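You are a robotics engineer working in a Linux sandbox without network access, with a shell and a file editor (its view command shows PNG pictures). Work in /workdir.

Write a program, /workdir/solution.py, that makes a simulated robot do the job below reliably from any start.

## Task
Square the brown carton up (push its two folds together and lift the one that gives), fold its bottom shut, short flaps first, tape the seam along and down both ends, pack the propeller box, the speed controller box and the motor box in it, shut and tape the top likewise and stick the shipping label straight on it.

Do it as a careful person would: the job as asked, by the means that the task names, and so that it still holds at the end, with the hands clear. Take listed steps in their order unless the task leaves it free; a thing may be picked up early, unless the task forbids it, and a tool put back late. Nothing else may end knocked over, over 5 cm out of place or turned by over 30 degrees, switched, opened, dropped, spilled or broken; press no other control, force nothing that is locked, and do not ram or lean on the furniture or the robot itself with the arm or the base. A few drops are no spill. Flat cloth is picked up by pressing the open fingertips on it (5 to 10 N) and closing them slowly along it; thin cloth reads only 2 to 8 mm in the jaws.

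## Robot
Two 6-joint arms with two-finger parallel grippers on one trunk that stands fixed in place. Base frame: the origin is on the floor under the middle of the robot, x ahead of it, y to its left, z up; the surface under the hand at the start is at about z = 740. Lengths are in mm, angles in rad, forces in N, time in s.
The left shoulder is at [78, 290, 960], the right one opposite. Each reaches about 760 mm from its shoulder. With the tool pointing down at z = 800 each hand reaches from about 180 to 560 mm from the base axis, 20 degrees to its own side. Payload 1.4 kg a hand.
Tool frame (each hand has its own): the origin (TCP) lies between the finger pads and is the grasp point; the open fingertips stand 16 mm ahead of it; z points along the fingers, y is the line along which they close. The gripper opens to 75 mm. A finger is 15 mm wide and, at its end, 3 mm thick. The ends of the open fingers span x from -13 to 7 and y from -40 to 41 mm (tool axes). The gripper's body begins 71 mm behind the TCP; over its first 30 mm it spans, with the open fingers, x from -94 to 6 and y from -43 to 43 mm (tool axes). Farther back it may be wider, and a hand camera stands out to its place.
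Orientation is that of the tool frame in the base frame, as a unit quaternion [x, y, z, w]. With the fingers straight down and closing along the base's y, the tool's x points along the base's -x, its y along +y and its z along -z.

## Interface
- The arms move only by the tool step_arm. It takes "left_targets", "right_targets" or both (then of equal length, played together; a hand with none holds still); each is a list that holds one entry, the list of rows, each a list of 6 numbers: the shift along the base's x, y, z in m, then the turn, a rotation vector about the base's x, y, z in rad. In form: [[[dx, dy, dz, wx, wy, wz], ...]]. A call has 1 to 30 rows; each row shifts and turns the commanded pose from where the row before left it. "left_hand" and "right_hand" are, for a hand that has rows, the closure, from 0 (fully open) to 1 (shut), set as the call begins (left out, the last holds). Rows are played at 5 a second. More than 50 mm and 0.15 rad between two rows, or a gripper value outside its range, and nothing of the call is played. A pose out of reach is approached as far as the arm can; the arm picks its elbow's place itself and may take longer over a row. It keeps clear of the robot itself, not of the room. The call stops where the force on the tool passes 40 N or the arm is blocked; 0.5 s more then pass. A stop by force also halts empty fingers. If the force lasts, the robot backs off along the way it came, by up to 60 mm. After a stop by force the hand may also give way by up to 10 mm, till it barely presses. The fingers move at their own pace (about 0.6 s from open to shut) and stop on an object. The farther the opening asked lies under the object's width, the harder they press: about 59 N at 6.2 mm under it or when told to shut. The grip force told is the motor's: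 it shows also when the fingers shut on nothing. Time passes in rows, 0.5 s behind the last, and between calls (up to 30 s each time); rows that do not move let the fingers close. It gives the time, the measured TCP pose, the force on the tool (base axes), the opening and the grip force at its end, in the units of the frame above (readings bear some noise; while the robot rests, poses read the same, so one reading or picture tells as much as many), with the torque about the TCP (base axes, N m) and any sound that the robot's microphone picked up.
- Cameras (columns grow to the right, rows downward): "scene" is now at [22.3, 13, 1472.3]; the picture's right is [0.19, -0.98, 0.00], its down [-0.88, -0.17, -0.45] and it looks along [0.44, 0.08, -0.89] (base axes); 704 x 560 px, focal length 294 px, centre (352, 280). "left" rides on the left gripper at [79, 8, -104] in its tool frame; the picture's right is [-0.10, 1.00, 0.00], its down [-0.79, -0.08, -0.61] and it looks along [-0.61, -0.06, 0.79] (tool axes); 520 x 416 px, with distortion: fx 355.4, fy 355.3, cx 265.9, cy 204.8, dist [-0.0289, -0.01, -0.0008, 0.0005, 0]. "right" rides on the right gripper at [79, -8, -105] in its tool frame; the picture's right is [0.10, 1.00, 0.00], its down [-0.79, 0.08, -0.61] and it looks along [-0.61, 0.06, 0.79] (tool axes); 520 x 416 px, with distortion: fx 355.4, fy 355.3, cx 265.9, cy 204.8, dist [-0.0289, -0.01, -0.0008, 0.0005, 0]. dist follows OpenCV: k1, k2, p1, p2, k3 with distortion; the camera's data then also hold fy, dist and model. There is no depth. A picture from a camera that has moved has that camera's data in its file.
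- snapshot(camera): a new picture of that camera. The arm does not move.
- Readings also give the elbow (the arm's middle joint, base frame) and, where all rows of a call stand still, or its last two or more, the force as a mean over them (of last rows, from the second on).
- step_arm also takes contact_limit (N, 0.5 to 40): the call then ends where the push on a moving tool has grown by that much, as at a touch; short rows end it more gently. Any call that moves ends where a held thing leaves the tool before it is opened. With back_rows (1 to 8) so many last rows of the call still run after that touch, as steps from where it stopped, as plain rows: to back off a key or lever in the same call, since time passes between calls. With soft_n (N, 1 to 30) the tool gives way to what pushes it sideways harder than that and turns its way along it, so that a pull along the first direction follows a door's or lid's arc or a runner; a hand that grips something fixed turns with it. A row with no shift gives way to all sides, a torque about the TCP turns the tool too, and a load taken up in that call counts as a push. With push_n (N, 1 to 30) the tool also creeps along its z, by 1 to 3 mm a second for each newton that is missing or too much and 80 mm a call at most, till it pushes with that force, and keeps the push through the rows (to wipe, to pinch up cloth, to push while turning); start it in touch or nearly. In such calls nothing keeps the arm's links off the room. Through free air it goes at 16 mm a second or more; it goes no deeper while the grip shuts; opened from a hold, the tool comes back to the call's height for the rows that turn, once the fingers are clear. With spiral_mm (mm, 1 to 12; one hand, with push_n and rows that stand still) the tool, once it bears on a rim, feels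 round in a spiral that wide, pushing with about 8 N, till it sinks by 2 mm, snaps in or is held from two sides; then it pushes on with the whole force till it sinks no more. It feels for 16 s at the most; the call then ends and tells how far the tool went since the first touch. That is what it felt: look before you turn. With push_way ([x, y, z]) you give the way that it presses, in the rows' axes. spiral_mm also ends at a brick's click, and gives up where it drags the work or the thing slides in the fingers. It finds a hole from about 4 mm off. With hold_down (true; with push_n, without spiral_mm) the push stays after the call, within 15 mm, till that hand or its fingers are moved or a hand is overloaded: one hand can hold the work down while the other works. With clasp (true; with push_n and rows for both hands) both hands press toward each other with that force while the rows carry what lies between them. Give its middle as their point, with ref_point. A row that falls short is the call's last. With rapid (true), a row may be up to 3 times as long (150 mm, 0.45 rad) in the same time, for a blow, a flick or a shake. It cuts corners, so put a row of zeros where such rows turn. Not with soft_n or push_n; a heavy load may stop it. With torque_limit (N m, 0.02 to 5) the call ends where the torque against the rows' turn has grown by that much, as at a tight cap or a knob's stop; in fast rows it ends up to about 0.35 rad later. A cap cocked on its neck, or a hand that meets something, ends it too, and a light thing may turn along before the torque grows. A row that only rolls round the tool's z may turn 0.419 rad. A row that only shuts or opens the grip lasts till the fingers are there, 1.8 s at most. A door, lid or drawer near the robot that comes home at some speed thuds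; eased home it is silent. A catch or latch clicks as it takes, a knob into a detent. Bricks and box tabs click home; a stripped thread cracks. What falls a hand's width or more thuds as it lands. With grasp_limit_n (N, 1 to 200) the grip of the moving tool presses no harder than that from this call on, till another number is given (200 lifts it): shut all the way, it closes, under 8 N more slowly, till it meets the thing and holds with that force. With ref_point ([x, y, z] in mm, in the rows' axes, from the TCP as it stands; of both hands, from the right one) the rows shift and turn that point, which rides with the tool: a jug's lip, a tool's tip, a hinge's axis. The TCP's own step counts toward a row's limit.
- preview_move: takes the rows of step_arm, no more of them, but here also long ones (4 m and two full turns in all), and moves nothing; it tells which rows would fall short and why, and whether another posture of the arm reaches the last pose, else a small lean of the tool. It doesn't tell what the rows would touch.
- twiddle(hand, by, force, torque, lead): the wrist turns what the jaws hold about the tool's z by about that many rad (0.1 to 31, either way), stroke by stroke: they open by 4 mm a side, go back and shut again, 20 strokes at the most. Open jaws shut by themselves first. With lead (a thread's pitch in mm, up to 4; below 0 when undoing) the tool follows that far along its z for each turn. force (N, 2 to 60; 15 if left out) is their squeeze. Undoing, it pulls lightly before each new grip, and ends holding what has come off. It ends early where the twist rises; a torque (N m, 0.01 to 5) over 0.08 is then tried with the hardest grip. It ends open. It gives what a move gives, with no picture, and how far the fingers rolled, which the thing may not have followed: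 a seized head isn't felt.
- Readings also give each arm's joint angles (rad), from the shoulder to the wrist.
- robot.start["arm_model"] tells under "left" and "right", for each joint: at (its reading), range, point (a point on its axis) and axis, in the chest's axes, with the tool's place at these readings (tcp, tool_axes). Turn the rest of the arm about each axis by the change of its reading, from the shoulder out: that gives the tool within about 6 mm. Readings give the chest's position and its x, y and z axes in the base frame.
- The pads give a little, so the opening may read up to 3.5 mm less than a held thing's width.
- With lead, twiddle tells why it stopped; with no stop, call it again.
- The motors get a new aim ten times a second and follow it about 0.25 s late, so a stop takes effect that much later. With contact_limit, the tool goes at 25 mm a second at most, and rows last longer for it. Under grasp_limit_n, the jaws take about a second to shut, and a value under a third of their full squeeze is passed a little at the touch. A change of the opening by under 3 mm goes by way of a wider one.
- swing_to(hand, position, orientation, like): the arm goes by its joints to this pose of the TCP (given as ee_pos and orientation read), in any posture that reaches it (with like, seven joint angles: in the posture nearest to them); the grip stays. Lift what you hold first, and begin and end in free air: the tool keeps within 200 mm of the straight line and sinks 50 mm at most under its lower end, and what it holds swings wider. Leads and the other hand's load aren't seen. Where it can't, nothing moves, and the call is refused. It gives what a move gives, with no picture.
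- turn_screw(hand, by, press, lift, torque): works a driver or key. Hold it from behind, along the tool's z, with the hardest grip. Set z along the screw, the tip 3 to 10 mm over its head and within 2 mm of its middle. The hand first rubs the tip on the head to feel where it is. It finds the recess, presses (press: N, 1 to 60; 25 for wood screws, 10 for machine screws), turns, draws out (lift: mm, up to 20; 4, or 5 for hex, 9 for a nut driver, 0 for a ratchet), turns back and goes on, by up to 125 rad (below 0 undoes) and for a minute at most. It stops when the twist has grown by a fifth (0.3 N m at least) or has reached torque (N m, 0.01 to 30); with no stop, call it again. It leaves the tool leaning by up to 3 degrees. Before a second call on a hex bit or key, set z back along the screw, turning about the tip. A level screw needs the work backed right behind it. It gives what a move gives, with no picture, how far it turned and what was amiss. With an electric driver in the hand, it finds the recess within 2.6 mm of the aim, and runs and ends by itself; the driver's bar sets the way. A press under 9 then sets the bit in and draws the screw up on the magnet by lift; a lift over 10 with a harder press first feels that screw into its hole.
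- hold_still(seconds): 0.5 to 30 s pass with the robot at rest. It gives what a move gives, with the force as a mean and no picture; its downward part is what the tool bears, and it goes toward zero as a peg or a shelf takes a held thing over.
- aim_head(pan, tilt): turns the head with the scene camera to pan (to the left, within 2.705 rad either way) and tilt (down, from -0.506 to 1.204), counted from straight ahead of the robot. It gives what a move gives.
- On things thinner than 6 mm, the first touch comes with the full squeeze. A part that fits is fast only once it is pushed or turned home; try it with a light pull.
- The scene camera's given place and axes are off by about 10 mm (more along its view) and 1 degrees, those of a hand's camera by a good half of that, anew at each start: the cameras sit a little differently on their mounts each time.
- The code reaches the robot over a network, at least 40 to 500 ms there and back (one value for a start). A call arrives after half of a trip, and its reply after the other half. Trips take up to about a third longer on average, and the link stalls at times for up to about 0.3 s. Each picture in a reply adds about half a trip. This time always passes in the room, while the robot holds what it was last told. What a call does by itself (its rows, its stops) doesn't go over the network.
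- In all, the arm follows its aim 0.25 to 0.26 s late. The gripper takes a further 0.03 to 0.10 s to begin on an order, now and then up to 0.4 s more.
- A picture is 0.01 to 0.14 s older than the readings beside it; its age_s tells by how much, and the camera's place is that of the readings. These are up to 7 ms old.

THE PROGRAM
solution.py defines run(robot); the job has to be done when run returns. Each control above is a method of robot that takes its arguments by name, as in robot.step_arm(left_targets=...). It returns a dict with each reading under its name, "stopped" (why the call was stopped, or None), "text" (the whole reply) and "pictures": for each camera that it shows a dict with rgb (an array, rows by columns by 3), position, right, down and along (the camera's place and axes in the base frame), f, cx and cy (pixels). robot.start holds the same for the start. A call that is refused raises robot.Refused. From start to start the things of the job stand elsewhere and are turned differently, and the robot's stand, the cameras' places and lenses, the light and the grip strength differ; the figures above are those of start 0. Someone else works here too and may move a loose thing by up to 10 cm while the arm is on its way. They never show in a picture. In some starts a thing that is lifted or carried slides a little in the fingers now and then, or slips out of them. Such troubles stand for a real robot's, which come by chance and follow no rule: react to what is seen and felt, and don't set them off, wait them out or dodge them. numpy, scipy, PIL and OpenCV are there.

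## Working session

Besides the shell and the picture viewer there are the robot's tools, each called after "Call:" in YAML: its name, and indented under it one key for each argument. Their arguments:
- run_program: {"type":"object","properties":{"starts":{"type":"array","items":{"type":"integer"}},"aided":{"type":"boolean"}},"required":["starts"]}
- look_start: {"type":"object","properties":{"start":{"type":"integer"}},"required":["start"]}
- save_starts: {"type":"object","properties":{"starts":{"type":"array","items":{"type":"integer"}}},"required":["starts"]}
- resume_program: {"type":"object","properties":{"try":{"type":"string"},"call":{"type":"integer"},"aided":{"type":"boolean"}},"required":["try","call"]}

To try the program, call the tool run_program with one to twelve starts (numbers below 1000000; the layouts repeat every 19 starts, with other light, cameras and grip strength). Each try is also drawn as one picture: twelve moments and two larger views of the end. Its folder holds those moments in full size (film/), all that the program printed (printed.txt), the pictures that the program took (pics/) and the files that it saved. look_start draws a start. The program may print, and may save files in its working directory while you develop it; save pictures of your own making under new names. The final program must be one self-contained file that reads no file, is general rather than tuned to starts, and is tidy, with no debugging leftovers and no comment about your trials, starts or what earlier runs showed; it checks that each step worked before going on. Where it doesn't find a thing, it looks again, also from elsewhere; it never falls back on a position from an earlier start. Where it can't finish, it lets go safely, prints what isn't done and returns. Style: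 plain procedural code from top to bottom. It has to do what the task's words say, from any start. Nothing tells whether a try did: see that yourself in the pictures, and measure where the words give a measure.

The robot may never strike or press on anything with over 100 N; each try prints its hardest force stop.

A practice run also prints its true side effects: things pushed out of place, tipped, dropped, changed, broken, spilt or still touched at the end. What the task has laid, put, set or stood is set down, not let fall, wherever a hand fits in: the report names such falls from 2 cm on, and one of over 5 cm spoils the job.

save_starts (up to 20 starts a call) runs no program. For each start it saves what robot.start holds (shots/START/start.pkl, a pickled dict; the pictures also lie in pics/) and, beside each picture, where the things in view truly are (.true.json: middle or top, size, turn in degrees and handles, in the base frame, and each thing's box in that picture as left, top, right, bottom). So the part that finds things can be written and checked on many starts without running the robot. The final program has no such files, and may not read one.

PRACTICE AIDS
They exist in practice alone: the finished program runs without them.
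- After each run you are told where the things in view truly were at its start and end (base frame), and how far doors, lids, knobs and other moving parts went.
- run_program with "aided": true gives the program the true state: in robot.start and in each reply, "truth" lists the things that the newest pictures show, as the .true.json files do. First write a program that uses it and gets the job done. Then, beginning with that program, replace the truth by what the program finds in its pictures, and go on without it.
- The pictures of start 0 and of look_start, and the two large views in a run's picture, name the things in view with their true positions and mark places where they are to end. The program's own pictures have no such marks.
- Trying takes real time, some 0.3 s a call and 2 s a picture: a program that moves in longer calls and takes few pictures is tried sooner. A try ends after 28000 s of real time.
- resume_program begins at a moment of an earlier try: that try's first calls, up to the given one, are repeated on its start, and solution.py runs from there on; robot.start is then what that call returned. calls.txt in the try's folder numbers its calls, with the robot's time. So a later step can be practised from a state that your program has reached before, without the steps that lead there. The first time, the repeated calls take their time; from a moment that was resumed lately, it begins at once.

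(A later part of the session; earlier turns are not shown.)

```bash
cd /workdir; cat src/d_motion.py src/h_planning.py src/i_handling.py
```

```text
# ------------------------------------------------------------------ moving

def readings(hand):
    angles = np.array(world.reply[hand + '_joint angles'], float)[[0, 1, 3, 4, 5, 6]]
    return angles - BACKLASH * world.arms[hand].drift


def opening(hand):
    return world.reply[hand + '_width']


def measured(hand):
    """The hand's last goal, moved to where the hand has really got to."""
    goal = world.arms[hand].goal
    p, R = tool_pose(hand, readings(hand), goal)
    return goal._replace(p=p + R @ goal.point, R=R)


def adopt(hand):
    """Take where the hand is as its goal, with no push."""
    arm = world.arms[hand]
    arm.trim, arm.wanted = np.zeros(6), readings(hand)
    arm.goal = arm.goal._replace(force=ZERO)
    arm.goal = measured(hand)


def spheres_now(hand):
    return arm_spheres(hand, readings(hand), opening(hand), world.arms[hand].goal.cargo)


def motor_aims(hand, path, goal):
    """Aims for the soft joints that make up for their friction, the cargo and the wanted push."""
    arm = world.arms[hand]
    aims = path + arm.trim + outer_torques(chain(hand, path), goal) / STIFFNESS
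    for aim, q in zip(aims, path):
        arm.drift = np.clip(arm.drift + (q - arm.wanted) / (0.25 * DEG), -1, 1)
        arm.wanted = q
        aim += FRICTION[hand] * arm.drift
    return np.clip(aims, LOWEST + 0.01, HIGHEST - 0.01)


def resample(path, counts):
    """Divide each step of a path into so many parts."""
    return np.vstack([path[:1]] + [np.linspace(a, b, n + 1)[1:]
                                   for a, b, n in zip(path, path[1:], counts)])


def rows_of(hand, path):
    p, R = chain(hand, path)[:2]
    return np.c_[np.diff(p, axis=0) / 1000, rotvec(R[1:] @ inverse(R[:-1]))]


def rows_needed(hand, path, step, turn):
    rows = rows_of(hand, path)
    return np.maximum(norm(rows[:, :3], axis=1) * 1000 / step, norm(rows[:, 3:], axis=1) / turn)


def play(paths, goals, rest):
    """Run the arms together through joints and forces (n, 9), to end at their goals."""
    count = max(len(path) for path in paths.values()) + rest
    aims, grips = {}, {}
    for hand, path in paths.items():
        arm = world.arms[hand]
        path = path[np.minimum(np.arange(count), len(path) - 1)]
        pushing = goals[hand]._replace(force=path[:, 6:])
        aims[hand] = np.vstack([arm.sent, motor_aims(hand, path[:, :6], pushing)])
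        if goals[hand].jaws != arm.goal.jaws:
            grips[hand + '_hand'] = float(np.clip(1 - goals[hand].jaws / 75, 0, 1))
            grips['grasp_limit_n'] = min(goals[hand].squeeze for hand in paths)
        arm.goal = goals[hand]
    parts = np.max([rows_needed(hand, aims[hand], 45, 0.135) for hand in aims], 0).astype(int) + 1
    aims = {hand: resample(aims[hand], parts) for hand in aims}
    for first in range(0, parts.sum(), 30):
        targets = {}
        for hand, path in aims.items():
            targets[hand + '_targets'] = [rows_of(hand, path[first:first + 31]).tolist()]
            world.arms[hand].sent = path[first:first + 31][-1]
        world.reply = world.robot.step_arm(**targets, **grips)
        world.heard += (world.reply.get('heard') or '').split(', ')
        grips = {}
        if world.reply['stopped']:
            for hand in HANDS:
                adopt(hand)
                world.arms[hand].sent = readings(hand)
            raise Trouble(world.reply['stopped'])
        for hand in aims:
            if any(key.startswith(hand + ' hand out of reach') for key in world.reply):
                adopt(hand)
                raise Trouble('the %s hand could not follow its way' % hand)


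def move(step=10, turn=6, rest=1, **ways):
    """Move the hands in straight lines, side by side, through a goal or a list of goals each."""
    ways = {hand: way if isinstance(way, list) else [way] for hand, way in ways.items()}
    last = {hand: world.arms[hand].goal for hand in ways}
    paths = {hand: [np.r_[world.arms[hand].wanted, last[hand].force]] for hand in ways}
    for k in range(max(len(way) for way in ways.values())):
        legs, count = {}, 1
        for hand, way in ways.items():
            a, b = last[hand], way[min(k, len(way) - 1)]
            a, w = shifted(a, a.R @ (b.point - a.point)), rotvec(b.R @ a.R.T)
            count = max(count, norm(b.p - a.p) / step, norm(w) / (turn * DEG), norm(b.force - a.force) / 2)
            legs[hand], last[hand] = (a, b, w), b
        t = np.linspace(0, 1, int(np.ceil(count)) + 1)[1:, None]
        for hand, (a, b, w) in legs.items():
            line = b._replace(p=a.p + t * (b.p - a.p), R=rotmat(t * w) @ a.R,
                              force=a.force + t * (b.force - a.force))
            q, margin = solve(hand, line)
            if margin.min() < -0.04:
                raise Trouble('the %s hand cannot reach there' % hand)
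            paths[hand] += list(np.c_[q, line.force])
    paths = {hand: np.array(path) for hand, path in paths.items()}
    swing = np.max([np.abs(np.diff(path[:, :6], axis=0)).max(1) for path in paths.values()], 0)
    parts = (swing / (1.3 * turn * DEG)).astype(int) + 1
    play({hand: resample(path, parts)[1:] for hand, path in paths.items()}, last, rest)


def settle(*hands, within=2.0):
    """Trim the aims of hands that are free until they are truly at their goals."""
    for _ in range(4):
        off = [hand for hand in hands if norm(measured(hand).p - world.arms[hand].goal.p) > within]
        if not off:
            return
        for hand in off:
            arm = world.arms[hand]
            error = arm.wanted - readings(hand)
            error *= np.abs(error) > np.array([.08, .08, .08, .15, .15, .3]) * DEG
            gain = np.where(error * arm.drift > 0.9 * np.abs(error), 1, 0.4)
            arm.trim = np.clip(arm.trim + gain * error, -MOST_TRIM, MOST_TRIM)
            arm.drift = np.where(error, np.sign(error), arm.drift)
        move(rest=2, **{hand: world.arms[hand].goal for hand in off})


def wait(seconds):
    world.reply = world.robot.hold_still(seconds=seconds)


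def grip(hand, jaws, squeeze=200):
    move(rest=4 if squeeze == 200 else 7, **{hand: world.arms[hand].goal._replace(jaws=jaws, squeeze=squeeze)})


def free_way(hand, start, end, jaws, other, solids):
    """Joints from start to end that keep clear of the boxes and of the other arm's spheres."""
    def room(q):
        spheres = arm_spheres(hand, q, jaws, world.arms[hand].goal.cargo)
        return np.minimum(clearance(spheres, solids), sphere_gap(spheres, other) - 20)

    def line(*stops):
        stops = np.array(stops)
        return resample(stops, (np.abs(np.diff(stops, axis=0)).max(1) / 0.06).astype(int) + 1)

    def is_free(path):
        need = 30
        for q, there in ((start, room_at_ends[0]), (end, room_at_ends[1])):
            need = np.minimum(need, there - 3 + 25 * np.abs(path - q).max(1))
        return (room(path) >= need).all()

    room_at_ends = room(np.array([start, end]))
    if is_free(line(start, end)):
        return line(start, end)
    random = np.random.default_rng(0)
    raised = np.array([0, -0.15, -0.15, 0.15, 0, 0])
    for spread in (0.5, 1, 1.5, 2, 3, 4):
        vias = np.array([start, end]) + spread * (raised + random.normal(0, 0.15, (120, 2, 6)))
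        vias += random.uniform(0, 0.5, (120, 2, 1)) * np.array([end - start, start - end])
        vias = np.clip(vias, LOWEST + 0.1, HIGHEST - 0.1)
        paths = [line(start, *via, end) for via in vias[room(vias).min(1) > 25]]
        for path in sorted(paths, key=len)[:40]:
            if is_free(path):
                return path
    raise Trouble('the %s arm has no free way' % hand)


def travel(rest=2, **goals):
    """Bring the hands through free air to their goals, together where that is safe."""
    solids = np.concatenate([obstacles(), TABLE_TOP])
    ends, jaws, paths = {}, {}, {}
    for hand, goal in goals.items():
        ends[hand], margin = solve(hand, goal)
        if margin < 0:
            raise Trouble('the %s hand cannot reach there' % hand)
        jaws[hand] = max(goal.jaws, opening(hand))

    def spheres(hand, q):
        return arm_spheres(hand, q, jaws[hand], goals[hand].cargo)

    def follow(paths):
        for hand, path in paths.items():
            arm = world.arms[hand]
            arm.trim = np.zeros(6)
            pace = 0.7 if arm.goal.cargo.name else 1.0
            rows = np.r_[0, np.cumsum(rows_needed(hand, path, 42 * pace, 0.125 * pace) + 1e-6)]
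            t = np.linspace(0, 1, int(rows[-1]) + 3)[1:]
            eased = rows[-1] * np.interp(t, [0, t[0], 1 - t[0], 1], [0, t[0] / 2, 1 - t[0] / 2, 1])
            paths[hand] = np.array([np.interp(eased, rows, joint) for joint in path.T]).T
        count = max(len(path) for path in paths.values())
        return {hand: path[np.minimum(np.arange(count), len(path) - 1)] for hand, path in paths.items()}

    def run(paths):
        play({hand: np.c_[path, np.zeros((len(path), 3))] for hand, path in paths.items()}, goals, rest)

    order = sorted(goals, key=lambda hand: -sphere_gap(spheres(hand, ends[hand]), spheres_now(OTHER[hand])))
    other = spheres_now(OTHER[order[0]])
    for hand in order:
        paths[hand] = free_way(hand, world.arms[hand].wanted, ends[hand], jaws[hand], other, solids)
        other = spheres(hand, ends[hand])
    paths = follow(paths)
    if len(paths) == 2:
        apart = sphere_gap(*[spheres(hand, path) for hand, path in paths.items()])
        if apart.min() < min(50, apart[0] - 3, apart[-1] - 3):
            for hand in order:
                run({hand: paths[hand]})
            return
    run(paths)


def park(**azimuths):
    """Draw the hands in to their own shoulders, turned outward, for the head to see the table."""
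    goals = {}
    for hand, azimuth in (azimuths or {'left': 5, 'right': 30}).items():
        yaw, goal = -SIDE[hand] * azimuth, world.arms[hand].goal
        p = SHOULDER[hand] + Rz(yaw) @ [270, 0, 40]
        if norm(p - goal.p) > 1:
            goals[hand] = goal._replace(p=p, R=tool(yaw, 15), point=ZERO, force=ZERO)
    if goals:
        travel(**goals)


def renew_aim(hand):
    """Tell the robot the hand's aim outright, as steps add up wrongly after a stop."""
    p, R = chain(hand, world.arms[hand].sent)[:2]
    world.reply = world.robot.swing_to(hand=hand, position=p.tolist(), like=world.reply[hand + '_joint angles'],
                                       orientation=Rotation.from_matrix(R).as_quat().tolist())


def start_arms(robot):
    world.robot, world.reply, world.heard, world.arms = robot, robot.start, [], {}
    for hand in HANDS:
        arm = world.arms[hand] = SimpleNamespace(errors=np.zeros(24), drift=np.zeros(6))
        p, R = chain(hand, readings(hand))[:2]
        camera = robot.start['pictures'][hand]
        axes = np.array([camera[key] for key in ('right', 'down', 'along')], float).T
        arm.goal, arm.mount = Goal(p, R, jaws=75.0), (R.T @ (camera['position'] - p), R.T @ axes)
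        arm.sent = readings(hand)
        adopt(hand)



# ------------------------------------------------------------------ planning
#
# A pose is a dict with a goal for one hand or both, given about a thing's place. It may also hold
# the 'body' that the hands move, the 'share' of the way to that place at which it is taken, and
# an 'offset' of the thing from that place.
# A job is a list of parts; each part is a dict of the styles it can be done in, with their poses.
# Ease is 1 where there is fair room for the joints and round the arms, and 0 where there is none.

# The carton's places for its jobs, each in the middle of where both arms can do that job.
SQUARING_PLACE = np.array([420.0, -215.0, -8.0])
TURNING_PLACE = np.array([430.0, -145.0, -8.0])
FOLDING_PLACE = {INVERTED: np.array([385.0, -140.0, 1.0]), UPRIGHT: np.array([385.0, -190.0, -2.0])}
TAPING_PLACE = {INVERTED: np.array([428.0, -190.0, 42.0]), UPRIGHT: np.array([432.0, -160.0, 37.0])}
NEARBY = grid(range(-45, 31, 15), range(-50, 51, 25), range(-6, 7, 3))


def body_of(solids):
    """Boxes as a cloud of small spheres."""
    edges = solids[:, [4, 2, 1]] - solids[:, :1]
    points = (solids[:, :1] + grid(np.linspace(0, 1, 5), (0, 1), (0, 1)) @ edges).reshape(-1, 3)
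    return np.c_[points, np.zeros(len(points))]


def carton_body(carton, shift=ZERO):
    return body_of(carton_slabs(carton._replace(place=ZERO)) + shift)[::2]


def stance(pose, places):
    """For each place, the ease of a pose for the arms alone, and all that it fills as spheres."""
    easy, arms, aimed = np.full(len(places), 2.0), [], []
    for hand in HANDS:
        if hand in pose:
            goal = placed(pose[hand], places)
            q, margin = solve(hand, goal)
            aims = q + outer_torques(chain(hand, q), goal) / STIFFNESS
            arms.append(arm_spheres(hand, q, goal.jaws, goal.cargo))
            aimed.append(arm_spheres(hand, aims, goal.jaws) if goal.force.any() else arms[-1])
            easy = np.min([easy, margin / (0.12 if goal.force.any() else 0.07), (joint_margin(aims) + 0.04) / 0.12,
                           clearance(aimed[-1], FIXTURES) / 20], 0)
    if len(arms) == 2:
        easy = np.minimum(easy, np.minimum(sphere_gap(*arms), sphere_gap(*aimed)) / 20)
    if 'body' in pose:
        arms.append(np.insert(at_place(pose['body'][:, :3], places[:, None]), 3, 0, axis=-1))
    return easy, np.concatenate(arms, -2)


def on_the_way(pose, places, start):
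    places = places if start is None else start + pose.get('share', 1) * (places - start)
    return places + apply(Rz(places[:, 2]), pose.get('offset', ZERO))


def ease(poses, places, solids, movable=(), start=None):
    """The ease of going through some poses, for each place. Movable things only lessen it."""
    easy = np.full(len(places), 2.0)
    for pose in poses:
        live = np.flatnonzero(easy > 0)
        if len(live):
            own, spheres = stance(pose, on_the_way(pose, places[live], start))
            easy[live] = np.minimum(easy[live], own)
            live, spheres = live[own > 0], spheres[own > 0]
        if len(live):
            easy[live] = np.minimum(easy[live], gaps(spheres, solids).min(-1) / 20)
            if len(movable):
                easy[live] = np.minimum(easy[live], np.maximum(gaps(spheres, movable).min(-1) / 15, 0.9))
    return easy


def rate(job, places, start=None):
    """The ease of each part of a job on the carton, by style and place."""
    solids = obstacles('carton', *loose_things())
    movable = np.array([solid for name in loose_things() for solid in solids_of(name, world.places[name])])
    return [np.array([ease(poses, places, solids, movable, start) for poses in part.values()])
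            for part in job]


def job_ease(job, places, start=None):
    return np.min([ratings.max(0) for ratings in rate(job, places, start)], 0)


def room_of(poses, place, start=None):
    return np.vstack([stance(pose, on_the_way(pose, place[None], start))[1][0] for pose in poses])


def best_styles(job, place, start=None):
    """The style in which each part of a job is best done at a place, and the room that it takes."""
    styles = [list(part)[np.minimum(ratings, 1.05).argmax()]
              for part, ratings in zip(job, rate(job, place[None], start))]
    return styles, np.vstack([room_of(part[style], place, start) for part, style in zip(job, styles)])


# ------------------------------------------------------------------ picking and putting

def gun_grasp(pitch, roll):
    """The open fingers astride the handle, as near to the roll as their backs allow."""
    return Goal(np.array([-38 if roll else -54, -16.5, GUN_HEIGHT + 2]), tool(0, pitch, 0, roll), jaws=48.0)


def box_grasp(name, yaw, pitch, ahead=0, depth=18):
    """The open fingers astride a box, with the camera toward yaw and the tips so far ahead."""
    width, height = BOXES[name][1:]
    return Goal(Rz(yaw) @ [ahead, 0, TABLE + height - depth], tool(yaw, pitch, 0, 180), TIP,
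                min(width + 20, 75.0), squeeze=BOX_SQUEEZE)


def holding(name, grasp):
    """A grasp, in the thing's own frame, shut on that thing."""
    tcp = grasp.p - grasp.R @ grasp.point
    if name in BOXES:
        spheres = body_of(solids_of(name, ZERO))
        width, mass, middle = BOXES[name][1], BOX_MASS, spheres[:, :3].mean(0)
    else:
        spheres = GUN_SPHERES + [0, 0, GUN_HEIGHT, 0]
        width, mass, middle = GUN_HANDLE, GUN_MASS, GUN_MIDDLE + GUN_HEIGHT * UP
    spheres = np.c_[(spheres[:, :3] - tcp) @ grasp.R, spheres[:, 3]]
    return grasp._replace(jaws=0.0, cargo=Cargo(name, width, mass, (middle - tcp) @ grasp.R, spheres))


def box_yaws(name):
    return range(0, 360, 90 if BOXES[name][0] == BOXES[name][1] else 180)


def grasp_ease(name, hand, grasp, places):
    """The ease of taking a thing from each of some places, or of putting it there."""
    lifted = shifted(holding(name, grasp), 60 * UP, jaws=grasp.jaws)
    poses = [{hand: goal} for goal in (grasp, backed(grasp, 75), lifted)]
    return ease(poses, places, obstacles(name)) + 0.2


def check_hold(hand):
    cargo = world.arms[hand].goal.cargo
    if abs(opening(hand) + 1.5 - cargo.width) > 4.5:
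        raise Trouble('the %s is not in the hand' % cargo.name)


def pick(name, hand, grasp):
    place = world.places[name]
    goal = placed(grasp, place)
    travel(rest=3, **{hand: backed(goal, 75)})
    seen = find(take(hand), name, place)
    if seen is not None and has_moved(seen, place, 90):
        world.places[name] = seen
        raise Trouble('the %s has moved' % name)
    move(rest=2, **{hand: goal})
    settle(hand)
    if norm(measured(hand).p - goal.p) > 6:
        raise Trouble('the fingers do not get round the ' + name)
    grip(hand, 0.0, grasp.squeeze)
    held = placed(holding(name, grasp), place)
    if abs(opening(hand) + 1.5 - held.cargo.width) > 4.5:
        grip(hand, grasp.jaws)
        raise Trouble('the fingers have missed the ' + name)
    del world.places[name]
    move(**{hand: [held, shifted(held, 60 * UP)]})
    check_hold(hand)


def let_go(hand, goal, jaws):
    """Lower the cargo the last bit to a goal, until it rests, and open the fingers."""
    move(rest=2, **{hand: shifted(goal, 8 * UP)})
    settle(hand, within=3)
    check_hold(hand)
    move(step=4, **{hand: shifted(goal, force=-UP)})
    move(rest=2, **{hand: goal._replace(cargo=NOTHING)})
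    grip(hand, jaws, goal.squeeze)


def put(name, hand, grasp, place):
    goal = placed(holding(name, grasp), place)
    travel(**{hand: shifted(goal, 60 * UP)})
    let_go(hand, goal, grasp.jaws)
    world.places[name] = place
    move(step=15, **{hand: backed(world.arms[hand].goal, 75)})


def spots_for(name):
    """The free places on the table that a thing could be put in."""
    if name in BOXES:
        spots = grid(range(220, 600, 35), range(-400, 300, 35), range(-180, 180, 30))
    else:
        spots = grid(range(300, 600, 25), range(-720, -400, 25), range(-30, 91, 10))
    points = at_place(body_of(solids_of(name, ZERO))[:, :3], spots[:, None])
    spheres = np.insert(points, 3, 0, axis=-1)
    low, high = points.min(1), points.max(1)
    free = (low[:, 0] > world.front) & (high[:, 1] < 310) & (low[:, 1] > min(world.homes['tape gun'][1] - 290, -750))
    return spots[free][gaps(spheres[free], obstacles(name)).min(-1) > 25]


def relocate(name, spots, worth):
    """Move a thing to one of some spots: one that is easy and worth much, and near if possible."""
    seek(name)
    place, best = world.places[name], (0,)
    if name in BOXES:
        grasps = [box_grasp(name, yaw, pitch) for yaw in box_yaws(name) for pitch in (-30, -10, 10, 30)]
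    else:
        grasps = [gun_grasp(pitch, roll) for pitch in (0, 15, 30, 45) for roll in (0, 180)]
    good = np.flatnonzero(worth > 0)
    good = good[np.argsort(norm(spots[good] - place, axis=1) / 2000 - worth[good])[:250]]
    spots, worth = spots[good], worth[good] * (1 - norm(spots[good] - place, axis=1) / 3000)
    for hand in HANDS:
        for grasp in grasps:
            first = grasp_ease(name, hand, grasp, place[None])[0]
            if first > 0.25 and len(spots):
                score = min(first, 1.5) * np.minimum(grasp_ease(name, hand, grasp, spots) - 0.25, 1) * worth
                if score.max() > best[0]:
                    best = score.max(), hand, grasp, spots[score.argmax()]
    if not best[0]:
        return False
    hand, grasp, spot = best[1:]
    pick(name, hand, grasp)
    put(name, hand, grasp, spot)
    return True


def out_of(room, name, spots):
    """For each spot, 1 if a thing there is well out of some room, down to 0 if it is in the way."""
    low = room[room[:, 2] - room[:, 3] < TABLE + 90]
    apart = np.array([gaps(low, solids_of(name, spot)).min(initial=200) for spot in spots])
    return np.clip((apart - 18) / 25, 0, 1)


def put_aside(name, room):
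    """Move a thing out of some room; the gun goes where it can be taken up for taping."""
    spots = spots_for(name)
    worth = out_of(room, name, spots) * (0.3 + 0.7 * out_of(world.room, name, spots))
    if name not in BOXES:
        worth *= np.clip(grasp_ease(name, 'right', TAPING_GRASP, spots) - 0.6, 0, 0.6)
    return relocate(name, spots, worth)


def make_room(room):
    """Put aside a thing that lies in some room, and tell whether there was one."""
    apart = {name: gaps(room, solids_of(name, world.places[name])).min() for name in loose_things()}
    blocking = [name for name in sorted(apart, key=apart.get) if apart[name] < 12]
    if blocking and not any(put_aside(name, room) for name in blocking + list(apart)):
        raise Trouble('the %s is in the way' % blocking[0])
    return bool(blocking)


def beside(place, distance):
    """A place moved to its own left."""
    return place + Rz(place[2]) @ (distance * LEFT)


def shoving_goal(hand, pitch, out=0, push=0):
    """Open fingertips against a side of the feeder."""
    inward = SIDE[hand] * LEFT
    return Goal(FEEDER.mean(0) + 3 * UP - (59 + out) * inward, tool(0, pitch, SIDE[hand] * 50, SIDE[hand] * 90),
                HEEL, 60.0, push * inward)


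def plan_shove(distance):
    """The hand, its pitch and the room for pushing the feeder to its left, or back."""
    hand, place = 'right' if distance > 0 else 'left', world.places['label feeder']
    body = body_of(solids_of('label feeder', ZERO))
    styles = {pitch: [{hand: backed(shoving_goal(hand, pitch, 12), 0, up), 'body': body, 'share': share}
                      for share in np.linspace(0, 1, 5) for up in (0, 50)] for pitch in (10, 25, -5, 40, 52)}
    solids = obstacles('label feeder', 'carton', *loose_things())
    eases = [ease(poses, beside(place, distance)[None], solids, start=place)[0] for poses in styles.values()]
    pitch = list(styles)[np.minimum(eases, 1).argmax()]
    return hand, pitch, room_of(styles[pitch], beside(place, distance), place)


def shove(distance):
    """Push the feeder, which is too wide for the jaws, to its left or back."""
    hand, pitch, _ = plan_shove(distance)
    start = world.places['label feeder']
    end = beside(start, distance)
    travel(**{hand: placed(backed(shoving_goal(hand, pitch, 12), 0, 50), start)})
    move(rest=2, **{hand: [placed(shoving_goal(hand, pitch, out), start) for out in (12, 0)]})
    move(**{hand: placed(shoving_goal(hand, pitch, push=3), start)})
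    for push in (3, 5, 7, 9):
        move(step=8, rest=2, **{hand: placed(shoving_goal(hand, pitch, push=push), end)})
        if SIDE[hand] * (world.arms[hand].goal.p - measured(hand).p)[1] < 8:
            break
    world.places['label feeder'] = end
    move(**{hand: [placed(backed(shoving_goal(hand, pitch, 12), 0, up), end) for up in (0, 50)]})
    seek('label feeder')


def withdraw():
    """Let go of the work, set down what is held, and draw the hands back."""
    for hand in HANDS:
        adopt(hand)
        goal = world.arms[hand].goal
        if goal.cargo.name and abs(opening(hand) + 1.5 - goal.cargo.width) > 4.5:
            goal = goal._replace(cargo=NOTHING)
        if not goal.cargo.name:
            move(rest=4, **{hand: goal._replace(jaws=min(opening(hand) + 12, 75.0))})
        goal = world.arms[hand].goal
        ways = [backed(goal, back, up) for back, up in ((50, 20), (25, 50), (0, 50), (20, 0), (0, 0))]
        move(**{hand: next(way for way in ways if solve(hand, way)[1] > 0 or way is ways[-1])})
    park()
```

```bash
cd /workdir; cat src/j_carton.py src/z_run.py
```

```text
# ------------------------------------------------------------------ moving the carton

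def work(*poses, **options):
    """Move the hands through poses that are given about the carton's place."""
    move(**options, **{hand: [placed(pose[hand], pose.get('place', world.carton.place)) for pose in poses]
                       for hand in HANDS if hand in poses[0]})


def approach(pose):
    """Travel to a pose close to the carton, and check that the carton is still there."""
    travel(**{hand: placed(pose[hand], world.carton.place) for hand in HANDS if hand in pose})
    make_sure_of_carton()


def hovering(pose, back, up=0):
    return {key: backed(value, back, up) if key in HANDS else value for key, value in pose.items()}


def lag(hand):
    """By how much a hand falls short of its goal, about the carton's place."""
    return Rz(-world.carton.place[2]) @ (world.arms[hand].goal.p - measured(hand).p)


def sliding_goal(hand, carton, style, out=0, squeeze=0, lift=0):
    """Shut fingertips against a fold of the flat carton, or against an end wall of the square one."""
    inward, (pitch, lean) = SIDE[hand] * LEFT, style
    R = tool(0, pitch, SIDE[hand] * lean)
    if carton.wall < 60:
        reach = LENGTH / 2 + WIDTH / 2 * cos(carton.wall)
        height = TABLE + tip_depth(R, UP) + (hand == 'right') * WIDTH * sin(carton.wall - 2) * (carton.wall > 7)
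    else:
        reach = LENGTH / 2 + CARD
        height = carton_slabs(carton)[:4, :, 2].mean() - 15 * (carton.turns == INVERTED)
    return Goal((height + max(lift, 0)) * UP - (reach + tip_depth(R, LEFT) + out) * inward, R, TIP, 0.0,
                squeeze * inward + min(lift, 0) * UP)


def tilting_goal(hand, carton, style, share, out=0, squeeze=0, lift=0):
    """Open fingertips against an end wall, a share of the way through a quarter turn."""
    inward = SIDE[hand] * LEFT
    walls = carton_slabs(carton._replace(place=ZERO, turns=carton.turns + share))[:4]
    offset = (-25, 0, 10) if carton.turns % 2 else (-12, 0, 18)
    p = walls.mean((0, 1)) + Ry(90 * share) @ offset + lift * UP - (LENGTH / 2 + CARD + out) * inward
    R = tool(0, style[0] - share * style[1], SIDE[hand] * 50, SIDE[hand] * 90)
    return Goal(p, R, HEEL, 52.0, squeeze * inward + 0.04 * lift * UP)


def clasp_goal(hand, carton, turn, style, share, out=0, squeeze=0, lift=0):
    if turn:
        return tilting_goal(hand, carton, style, share, out, squeeze, lift)
    return sliding_goal(hand, carton, style, out, squeeze, lift)


def standing_off(hand, carton, turn, style, share):
    out, up = (12, 40) if carton.wall < 60 else (26, 10)
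    return backed(clasp_goal(hand, carton, turn, style, share, out), 0, up)


def carrying(carton, turn=0):
    """The job of taking the carton between both hands to a place, maybe with a quarter turn."""
    if turn:
        styles = [(first, span) for span in (90, 76) for first in (56, 66, 46, 76, 36, 86, 96)]
    else:
        styles = [(pitch, lean) for lean in ((0, 20, -15) if carton.wall < 60 else (35, 50))
                  for pitch in (15, 30, 45, 0)]

    def poses(hand, style):
        return ([{hand: clasp_goal(hand, carton, turn, style, share, squeeze=4), 'share': share}
                 for share in (0, 1, 1 / 3, 2 / 3)]
                + [{hand: standing_off(hand, carton, turn, style, share), 'share': share} for share in (0, 1)])
    body = [{'body': carton_body(carton._replace(turns=carton.turns + share * turn)), 'share': share}
            for share in (1, 2 / 3, 1 / 3, 0)[:3 + turn]]
    return [{style: poses(hand, style) for style in styles} for hand in HANDS] + [{None: body}]


def turning(carton):
    return carrying(carton, 1)


def plan_carry(job, around, turn=0):
    """The carton as it will stand at a good place for a job, and the ease of that place."""
    carton, places = world.carton, around + NEARBY
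    after = carton._replace(turns=(carton.turns + turn) % 4)
    easy = np.minimum(job_ease(job(after), places), job_ease(carrying(carton, turn), places, carton.place) + 0.1)
    best = (np.minimum(easy, 1) - norm(NEARBY / [150, 250, 30], axis=1) - 9 * (easy < 0.15)).argmax()
    return after._replace(place=places[best]), min(easy[best], 1)


def carry(job, around, turn=0):
    """Take the carton, with a quarter turn or none, to a place that is cleared for a job."""
    for _ in range(8):
        carton = world.carton
        after, easy = plan_carry(job, around, turn)
        if easy < 0.15:
            after, easy = plan_carry(lambda _: carrying(carton, turn)[2:], (around + carton.place) / 2, turn)
        if easy < 0.15:
            raise Trouble('there is no place for the carton')
        styles, room = best_styles(carrying(carton, turn), after.place, carton.place)
        if not make_room(np.vstack([room, best_styles(job(after), after.place)[1]])):
            break
        survey()

    def pose(share, goal=clasp_goal, **options):
        both = {hand: goal(hand, carton, turn, style, share, **options) for hand, style in zip(HANDS, styles)}
        return {**both, 'place': carton.place + share * (after.place - carton.place)}

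    # The fingertips bear on the table beside the flat carton, lest they ride over it.
    flat = carton.wall < 7
    squeeze, lift = (5, 10) if turn else (3.5, -3) if flat else (4 if world.packed else 2.2, 0)
    bearing = min(lift, 0)
    approach(pose(0, standing_off))
    work(pose(0, out=10, lift=-2 * bearing), rest=2)
    settle(*HANDS, within=3)
    if flat:
        work(pose(0, out=10), pose(0, out=10, lift=bearing), step=4)
    work(pose(0, squeeze=1, lift=bearing), step=4, rest=2)
    work(pose(0, squeeze=squeeze, lift=bearing), rest=2)
    if abs(lag('left')[1] - lag('right')[1]) > 16:
        raise Trouble('the hands do not hold the carton')
    world.maybe = [after]
    work(*[pose(share, squeeze=squeeze, lift=lift) for share in np.linspace(0, 1, 10)[1:]], step=12, turn=3.5)
    work(pose(1, squeeze=squeeze, lift=-abs(lift) / 2), step=4, rest=2)
    world.carton, world.maybe = after, [carton]
    work(pose(1), pose(1, out=10, lift=-2 * bearing), step=5)
    work(pose(1, standing_off))
    world.maybe = []
    park()
    world.maybe = [carton]
    survey()


def stands_well(job, around, moves=0):
    """Whether the carton is well enough placed for a job; less is asked after each move."""
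    easy = job_ease(job(world.carton), world.carton.place[None])[0]
    return easy > 0.8 or easy > max(0.1, plan_carry(job, around)[1] - 0.25 - 0.15 * moves)


def arrange(job, around):
    """Bring the carton to where a job can be done and clear the way; gives the styles to do it in."""
    moves = 0
    for _ in range(8):
        if stands_well(job, around, moves):
            styles, room = best_styles(job(world.carton), world.carton.place)
            if not make_room(room):
                return styles
            survey()
        else:
            carry(job, around)
            moves += 1
    raise Trouble('there is no place for the carton')


def turn_to(turns, job):
    """Roll the carton away from the robot by quarter turns, to end at the place for a job."""
    for _ in range(6):
        if world.carton.turns == turns:
            return
        arrange(turning, TURNING_PLACE)
        if (world.carton.turns + 1) % 4 == turns:
            carry(job, FOLDING_PLACE[turns], 1)
        else:
            carry(turning, TURNING_PLACE, 1)
    raise Trouble('the carton does not stand as it should')


# ------------------------------------------------------------------ squaring

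def fold_pose(carton, yaws, wall, push=0, down=(0, 0), out=0):
    """The left hand as a stop at the left fold, and the right one at the fold that rises."""
    left = np.array([0, LENGTH / 2 + WIDTH / 2 * cos(carton.wall), TABLE + CARD])
    right = left - (LENGTH + WIDTH * cos(wall)) * LEFT + WIDTH * sin(wall) * UP
    force = push * unit(left - right)
    return {'left': Goal(left + (4 + out) * LEFT - CARD * UP, tool(yaws[0], 0, -48), np.array([-3.0, 3, 16]),
                         0.0, -force[1] * LEFT - down[0] * UP),
            'right': Goal(right - out * LEFT, tool(yaws[1], 0, 45), np.array([-3.0, 6, 16]),
                          6.0, force - down[1] * UP),
            'body': carton_body(carton._replace(wall=wall), (left + right) / 2 * LEFT)}


def squaring(carton):
    def poses(key, yaw):
        way = [fold_pose(carton, (yaw, yaw), wall, push, (4, 0)) for wall, push in ((2, 10), (60, 6), (110, 5))]
        way.append(hovering(fold_pose(carton, (yaw, yaw), 2, out=8), 0, 25))
        way.append(hovering(way[0], 60) if key == 'left' else fold_pose(carton, (yaw, yaw), 135, down=(0, 5)))
        return [{key: pose[key]} for pose in way]
    offset = WIDTH / 2 * cos(carton.wall) * LEFT
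    return ([{yaw: poses(key, yaw) for yaw in yaws}
             for key, yaws in (('left', (15, 0, 28)), ('right', (0, -12, -22)), ('body', (0,)))]
            + [{style: [{**pose, 'offset': offset} for pose in poses] for style, poses in part.items()}
               for part in turning(carton._replace(wall=90.0))])


def square_up():
    """Push the folds together, lift the right one and bend it well past square, as it springs back."""
    if world.carton.wall > 78:
        return
    yaws = arrange(squaring, SQUARING_PLACE)
    carton = world.carton

    def pose(*args, **options):
        return fold_pose(carton, yaws, *args, **options)

    def shape(wall):
        shift = WIDTH / 2 * (cos(carton.wall) - cos(wall)) * LEFT
        return carton._replace(place=carton.place + Rz(carton.place[2]) @ shift, wall=wall)

    def press(walls, forces):
        work(*[{'right': pose(wall, down=(0, force))['right'], 'place': carton.place}
               for wall, force in zip(walls, forces)], rest=2)

    flat = carton.wall < 7
    wall = 2 if flat else carton.wall
    approach(hovering(pose(wall, out=8), 0, 25))
    work(pose(wall, out=8), step=5, rest=2)
    settle(*HANDS)
    work(pose(wall, 2, (1, flat)), step=3, rest=3)
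    work(pose(wall, 7, (4, 2 * flat)), rest=2)
    world.maybe = [shape(wall) for wall in range(15, 100, 15)]
    if flat:
        for push in range(8, 21, 2):
            work(pose(9, push, (4, 0)), step=4, rest=3)
            if lag('right')[2] < 8 or abs(lag('left')[1] - lag('right')[1]) > 20:
                break
    for wall, push in ((14, 12), (20, 9), (30, 7), (45, 6.5), (60, 6), (75, 5.5), (90, 5), (110, 5)):
        if wall > carton.wall:
            if abs(lag('left')[1] - lag('right')[1]) > 30 or abs(lag('right')[2]) > 25:
                raise Trouble('a hand has slipped off its fold')
            work(pose(wall, push, (4, 0)), step=6, rest=2)

    work(pose(114, 1, (2, 6)), step=8)
    work({'left': pose(114)['left']}, {'left': backed(pose(114)['left'], 60)})
    world.carton, world.maybe = shape(114), []
    park(left=5)
    world.maybe = [shape(wall) for wall in (60, 75, 90)]
    press(range(120, 139, 6), (6, 5.5, 5, 4.5))
    press(range(130, 76, -9), (3.5, 4, 4, 4, 3, 3))
    press([80], [0])
    move(right=backed(world.arms['right'].goal, 15, 15))
    world.carton = shape(88)
    survey()
    if world.carton.wall <= 78:
        raise Trouble('the carton has sprung back')


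# ------------------------------------------------------------------ folding the flaps

def upper_flaps(carton):
    """Which flaps are the upper ones: the two short ones by hand, and the near and the far long one."""
    if carton.turns == INVERTED:
        return {'left': 3, 'right': 1}, (0, 2)
    return {'left': 7, 'right': 5}, (6, 4)


def on_flap(carton, index, angle, radius):
    """The middle of a flap, so far from its hinge, and the direction in which it shuts."""
    flap = carton_slabs(with_flaps(carton, [index], angle)._replace(place=ZERO))[4 + index]
    return (flap[0] + flap[5]) / 2 + radius * unit(flap[2] - flap[0]), unit(flap[0] - flap[1])


def short_flap_goal(hand, carton, pitch, angle, push=1, out=0):
    p, shutting = on_flap(carton, upper_flaps(carton)[0][hand], angle, 55)
    R = tool(0, pitch, SIDE[hand] * 31, SIDE[hand] * 90)
    return Goal(p - (CARD / 2 + tip_depth(R, shutting) + out) * shutting, R, TIP, 0.0,
                push * min(3, 0.3 + angle / 40) * shutting)


def short_folding(carton):
    def pose(pitch, angle, **options):
        return {hand: short_flap_goal(hand, carton, pitch, angle, **options) for hand in HANDS}
    return [{pitch: [pose(pitch, 138), pose(pitch, 80), pose(pitch, 0), pose(pitch, 0, push=0, out=25),
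                     {'body': carton_body(carton)}] for pitch in (4, -6)}]


def fold_short_flaps():
    """Push both short flaps in at once, well past shut."""
    flaps = list(upper_flaps(world.carton)[0].values())
    if world.carton.flaps[flaps].min() > 62:
        return
    pitch = arrange(short_folding, FOLDING_PLACE[world.carton.turns])[0]
    carton, first = world.carton, world.carton.flaps[flaps].min()

    def pose(angle, **options):
        return {hand: short_flap_goal(hand, carton, pitch, max(angle, carton.flaps[flap] * (angle < 100)),
                                      **options) for hand, flap in zip(HANDS, flaps)}

    approach(pose(first, push=0, out=25))
    work(pose(first, push=0, out=10))
    world.maybe = [with_flaps(carton, flaps, angle) for angle in (40, 80)]
    for angles in np.array_split(np.arange(first, 140, 10) + (138 - first) % 10, 3):
        work(*[pose(angle) for angle in angles], step=6, rest=2)
    wait(9)   # a crease sets the better the longer it is held
    work(*[pose(angle, push=0) for angle in range(126, 65, -12)])
    work(pose(66, push=0, out=25))
    world.carton, world.maybe = with_flaps(carton, flaps, 86), [carton]
    survey()
    if world.carton.flaps[flaps].min() <= 62:
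        raise Trouble('the short flaps do not stay down')


def pinch_goal(carton, index, style, angle, down=0, jaws=0.0):
    """Fingers that come along a long flap from its end and lean with it."""
    hand, lean, roll = style
    p, shutting = on_flap(carton, index, angle, 50)
    R = tool(0, angle * np.sign(p[0]), SIDE[hand] * lean, SIDE[hand] * roll)
    return {hand: Goal(p - 85 * SIDE[hand] * LEFT, R, ZERO, jaws, -down * UP)}


def long_folding(carton):
    def poses(index, style):
        return [pinch_goal(carton, index, style, 72, 9), pinch_goal(carton, index, style, 0, 9),
                hovering(pinch_goal(carton, index, style, 0, jaws=34.0), 65),
                hovering(pinch_goal(carton, index, style, 42, jaws=24.0), 65)]
    styles = [('left', lean, 90) for lean in (74, 62)]
    return ([{style: poses(index, style) for style in styles} for index in upper_flaps(carton)[1]]
            + [{None: [{'body': carton_body(carton)}]}])


def bend_long_flaps():
    """Pinch each long flap and bend it in, so that one hand can then press both down."""
    for k, index in enumerate(upper_flaps(world.carton)[1]):
        if world.carton.flaps[index] > 27:
            continue
        style = arrange(lambda carton: long_folding(carton)[k:], FOLDING_PLACE[world.carton.turns])[0]
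        carton, first = world.carton, max(world.carton.flaps[index], 0)

        def pose(*args, **options):
            return pinch_goal(carton, index, style, *args, **options)

        approach(hovering(pose(first, jaws=34.0), 65))
        work(pose(first, jaws=34.0), rest=2)
        grip(style[0], 0.0)
        world.maybe = [with_flaps(carton, [index], 36)]
        work(pose(first, 9))
        work(*[pose(angle, 9) for angle in np.linspace(first, 72, 10)[1:]], turn=2.3, rest=2)
        work(pose(62, 6), pose(52, 3), pose(42, 1), turn=3.5)
        grip(style[0], 24.0)
        work(hovering(pose(42, jaws=24.0), 65))
        world.carton, world.maybe = world.maybe[0], [carton]
        survey()
        if world.carton.flaps[index] <= 27:
            raise Trouble('a long flap does not stay bent')


# ------------------------------------------------------------------ the job

def working_room():
    """The room that the carton and the hands will take up in the whole job."""
    flat = world.carton
    tubes = [Carton(ZERO, turns, 90.0, np.repeat([90.0 * (turns > INVERTED), 0], 4)) for turns in range(4)]
    rooms = [best_styles(turning(tube), TURNING_PLACE)[1] for tube in tubes[:UPRIGHT]]
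    for tube in tubes[INVERTED], tubes[UPRIGHT]:
        rooms.append(best_styles(short_folding(tube) + long_folding(tube) + carrying(tube),
                                 FOLDING_PLACE[tube.turns])[1])
        rooms.append(best_styles(taping(tube) + carrying(tube), TAPING_PLACE[tube.turns])[1])
    if not stands_well(squaring, SQUARING_PLACE):
        flat = plan_carry(squaring, SQUARING_PLACE)[0]
        rooms.append(best_styles(carrying(flat), flat.place, world.carton.place)[1])
    return np.vstack(rooms + [best_styles(squaring(flat), flat.place)[1]])


def clear_table():
    """Put aside what lies in the working room."""
    feeder = world.places.pop('label feeder')
    world.room = room = working_room()
    world.places['label feeder'] = feeder
    distance = next((distance for distance in range(0, 220, 10)
                     if gaps(room, solids_of('label feeder', beside(feeder, distance))).min() > 12), 220)
    if distance:
        world.room = np.vstack([room, plan_shove(distance + 15)[2]])
    for _ in range(8):
        if make_room(world.room):
            survey()
    if distance:
        shove(distance + 15)
        if gaps(room, solids_of('label feeder', world.places['label feeder'])).min() < 0:
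            raise Trouble('the label feeder is still in the way')


def invert():
    turn_to(INVERTED, lambda carton: short_folding(carton) + long_folding(carton))


def set_upright():
    turn_to(UPRIGHT, lambda carton: packing(carton) + short_folding(carton))


def tidy_up():
    """Put the feeder and the gun back, with the carton out of their way."""
    homes = world.homes
    taken = np.concatenate([solids_of(name, homes[name]) for name in ('label feeder', 'tape gun')])
    if gaps(body_of(carton_slabs(world.carton)), taken).min() < 25:
        carry(lambda carton: carrying(carton)[2:], np.clip(homes['carton'], (380, -300, -5), (440, -100, 20)))
    for _ in range(3):
        seek('label feeder')
        place = world.places['label feeder']
        distance = (Rz(-place[2]) @ (homes['label feeder'] - place))[1]
        if abs(distance) > 12:
            shove(distance)
    seek('tape gun')
    if has_moved(world.places['tape gun'], homes['tape gun']):
        relocate('tape gun', homes['tape gun'][None], np.ones(1))
    for name in ('label feeder', 'tape gun'):
        seek(name)
        off = world.places[name] - homes[name]
        if norm(off[:2]) > 35 or abs(wrap(off[2])) > 20:
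            raise Trouble('the %s is not back in its place' % name)


STEPS = (('find the things', take_stock),
         ('make room', clear_table),
         ('square the carton up', square_up),
         ('stand it on its head', invert),
         ('fold the short bottom flaps', fold_short_flaps),
         ('fold the long bottom flaps', bend_long_flaps),
         ('tape the bottom', tape_seam),
         ('turn it upright', set_upright),
         ('pack the boxes', pack),
         ('fold the short top flaps', fold_short_flaps),
         ('fold the long top flaps', bend_long_flaps),
         ('tape the top', tape_seam),
         ('stick the label on', stick_label),
         ('put the feeder and the gun back', tidy_up))


def attempt(name, step):
    """Do a step; after a trouble, draw back, look again and go on from what is seen."""
    for tries in range(5):
        try:
            if tries:
                withdraw()
                if step != take_stock:
                    survey()
            step()
            return True
        except (Trouble, world.robot.Refused) as trouble:
            print('%s: %s' % (name, trouble))
    return False


def start(robot):
    world.places, world.carton, world.maybe = {}, None, []
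    world.head_errors, world.packed, world.stowage = np.zeros(6), [], None
    start_arms(robot)


def run(robot):
    start(robot)
    for k, (name, step) in enumerate(STEPS):
        if not attempt(name, step):
            print('Not done: ' + ', '.join(name for name, _ in STEPS[k:]))
            break
    withdraw()
```

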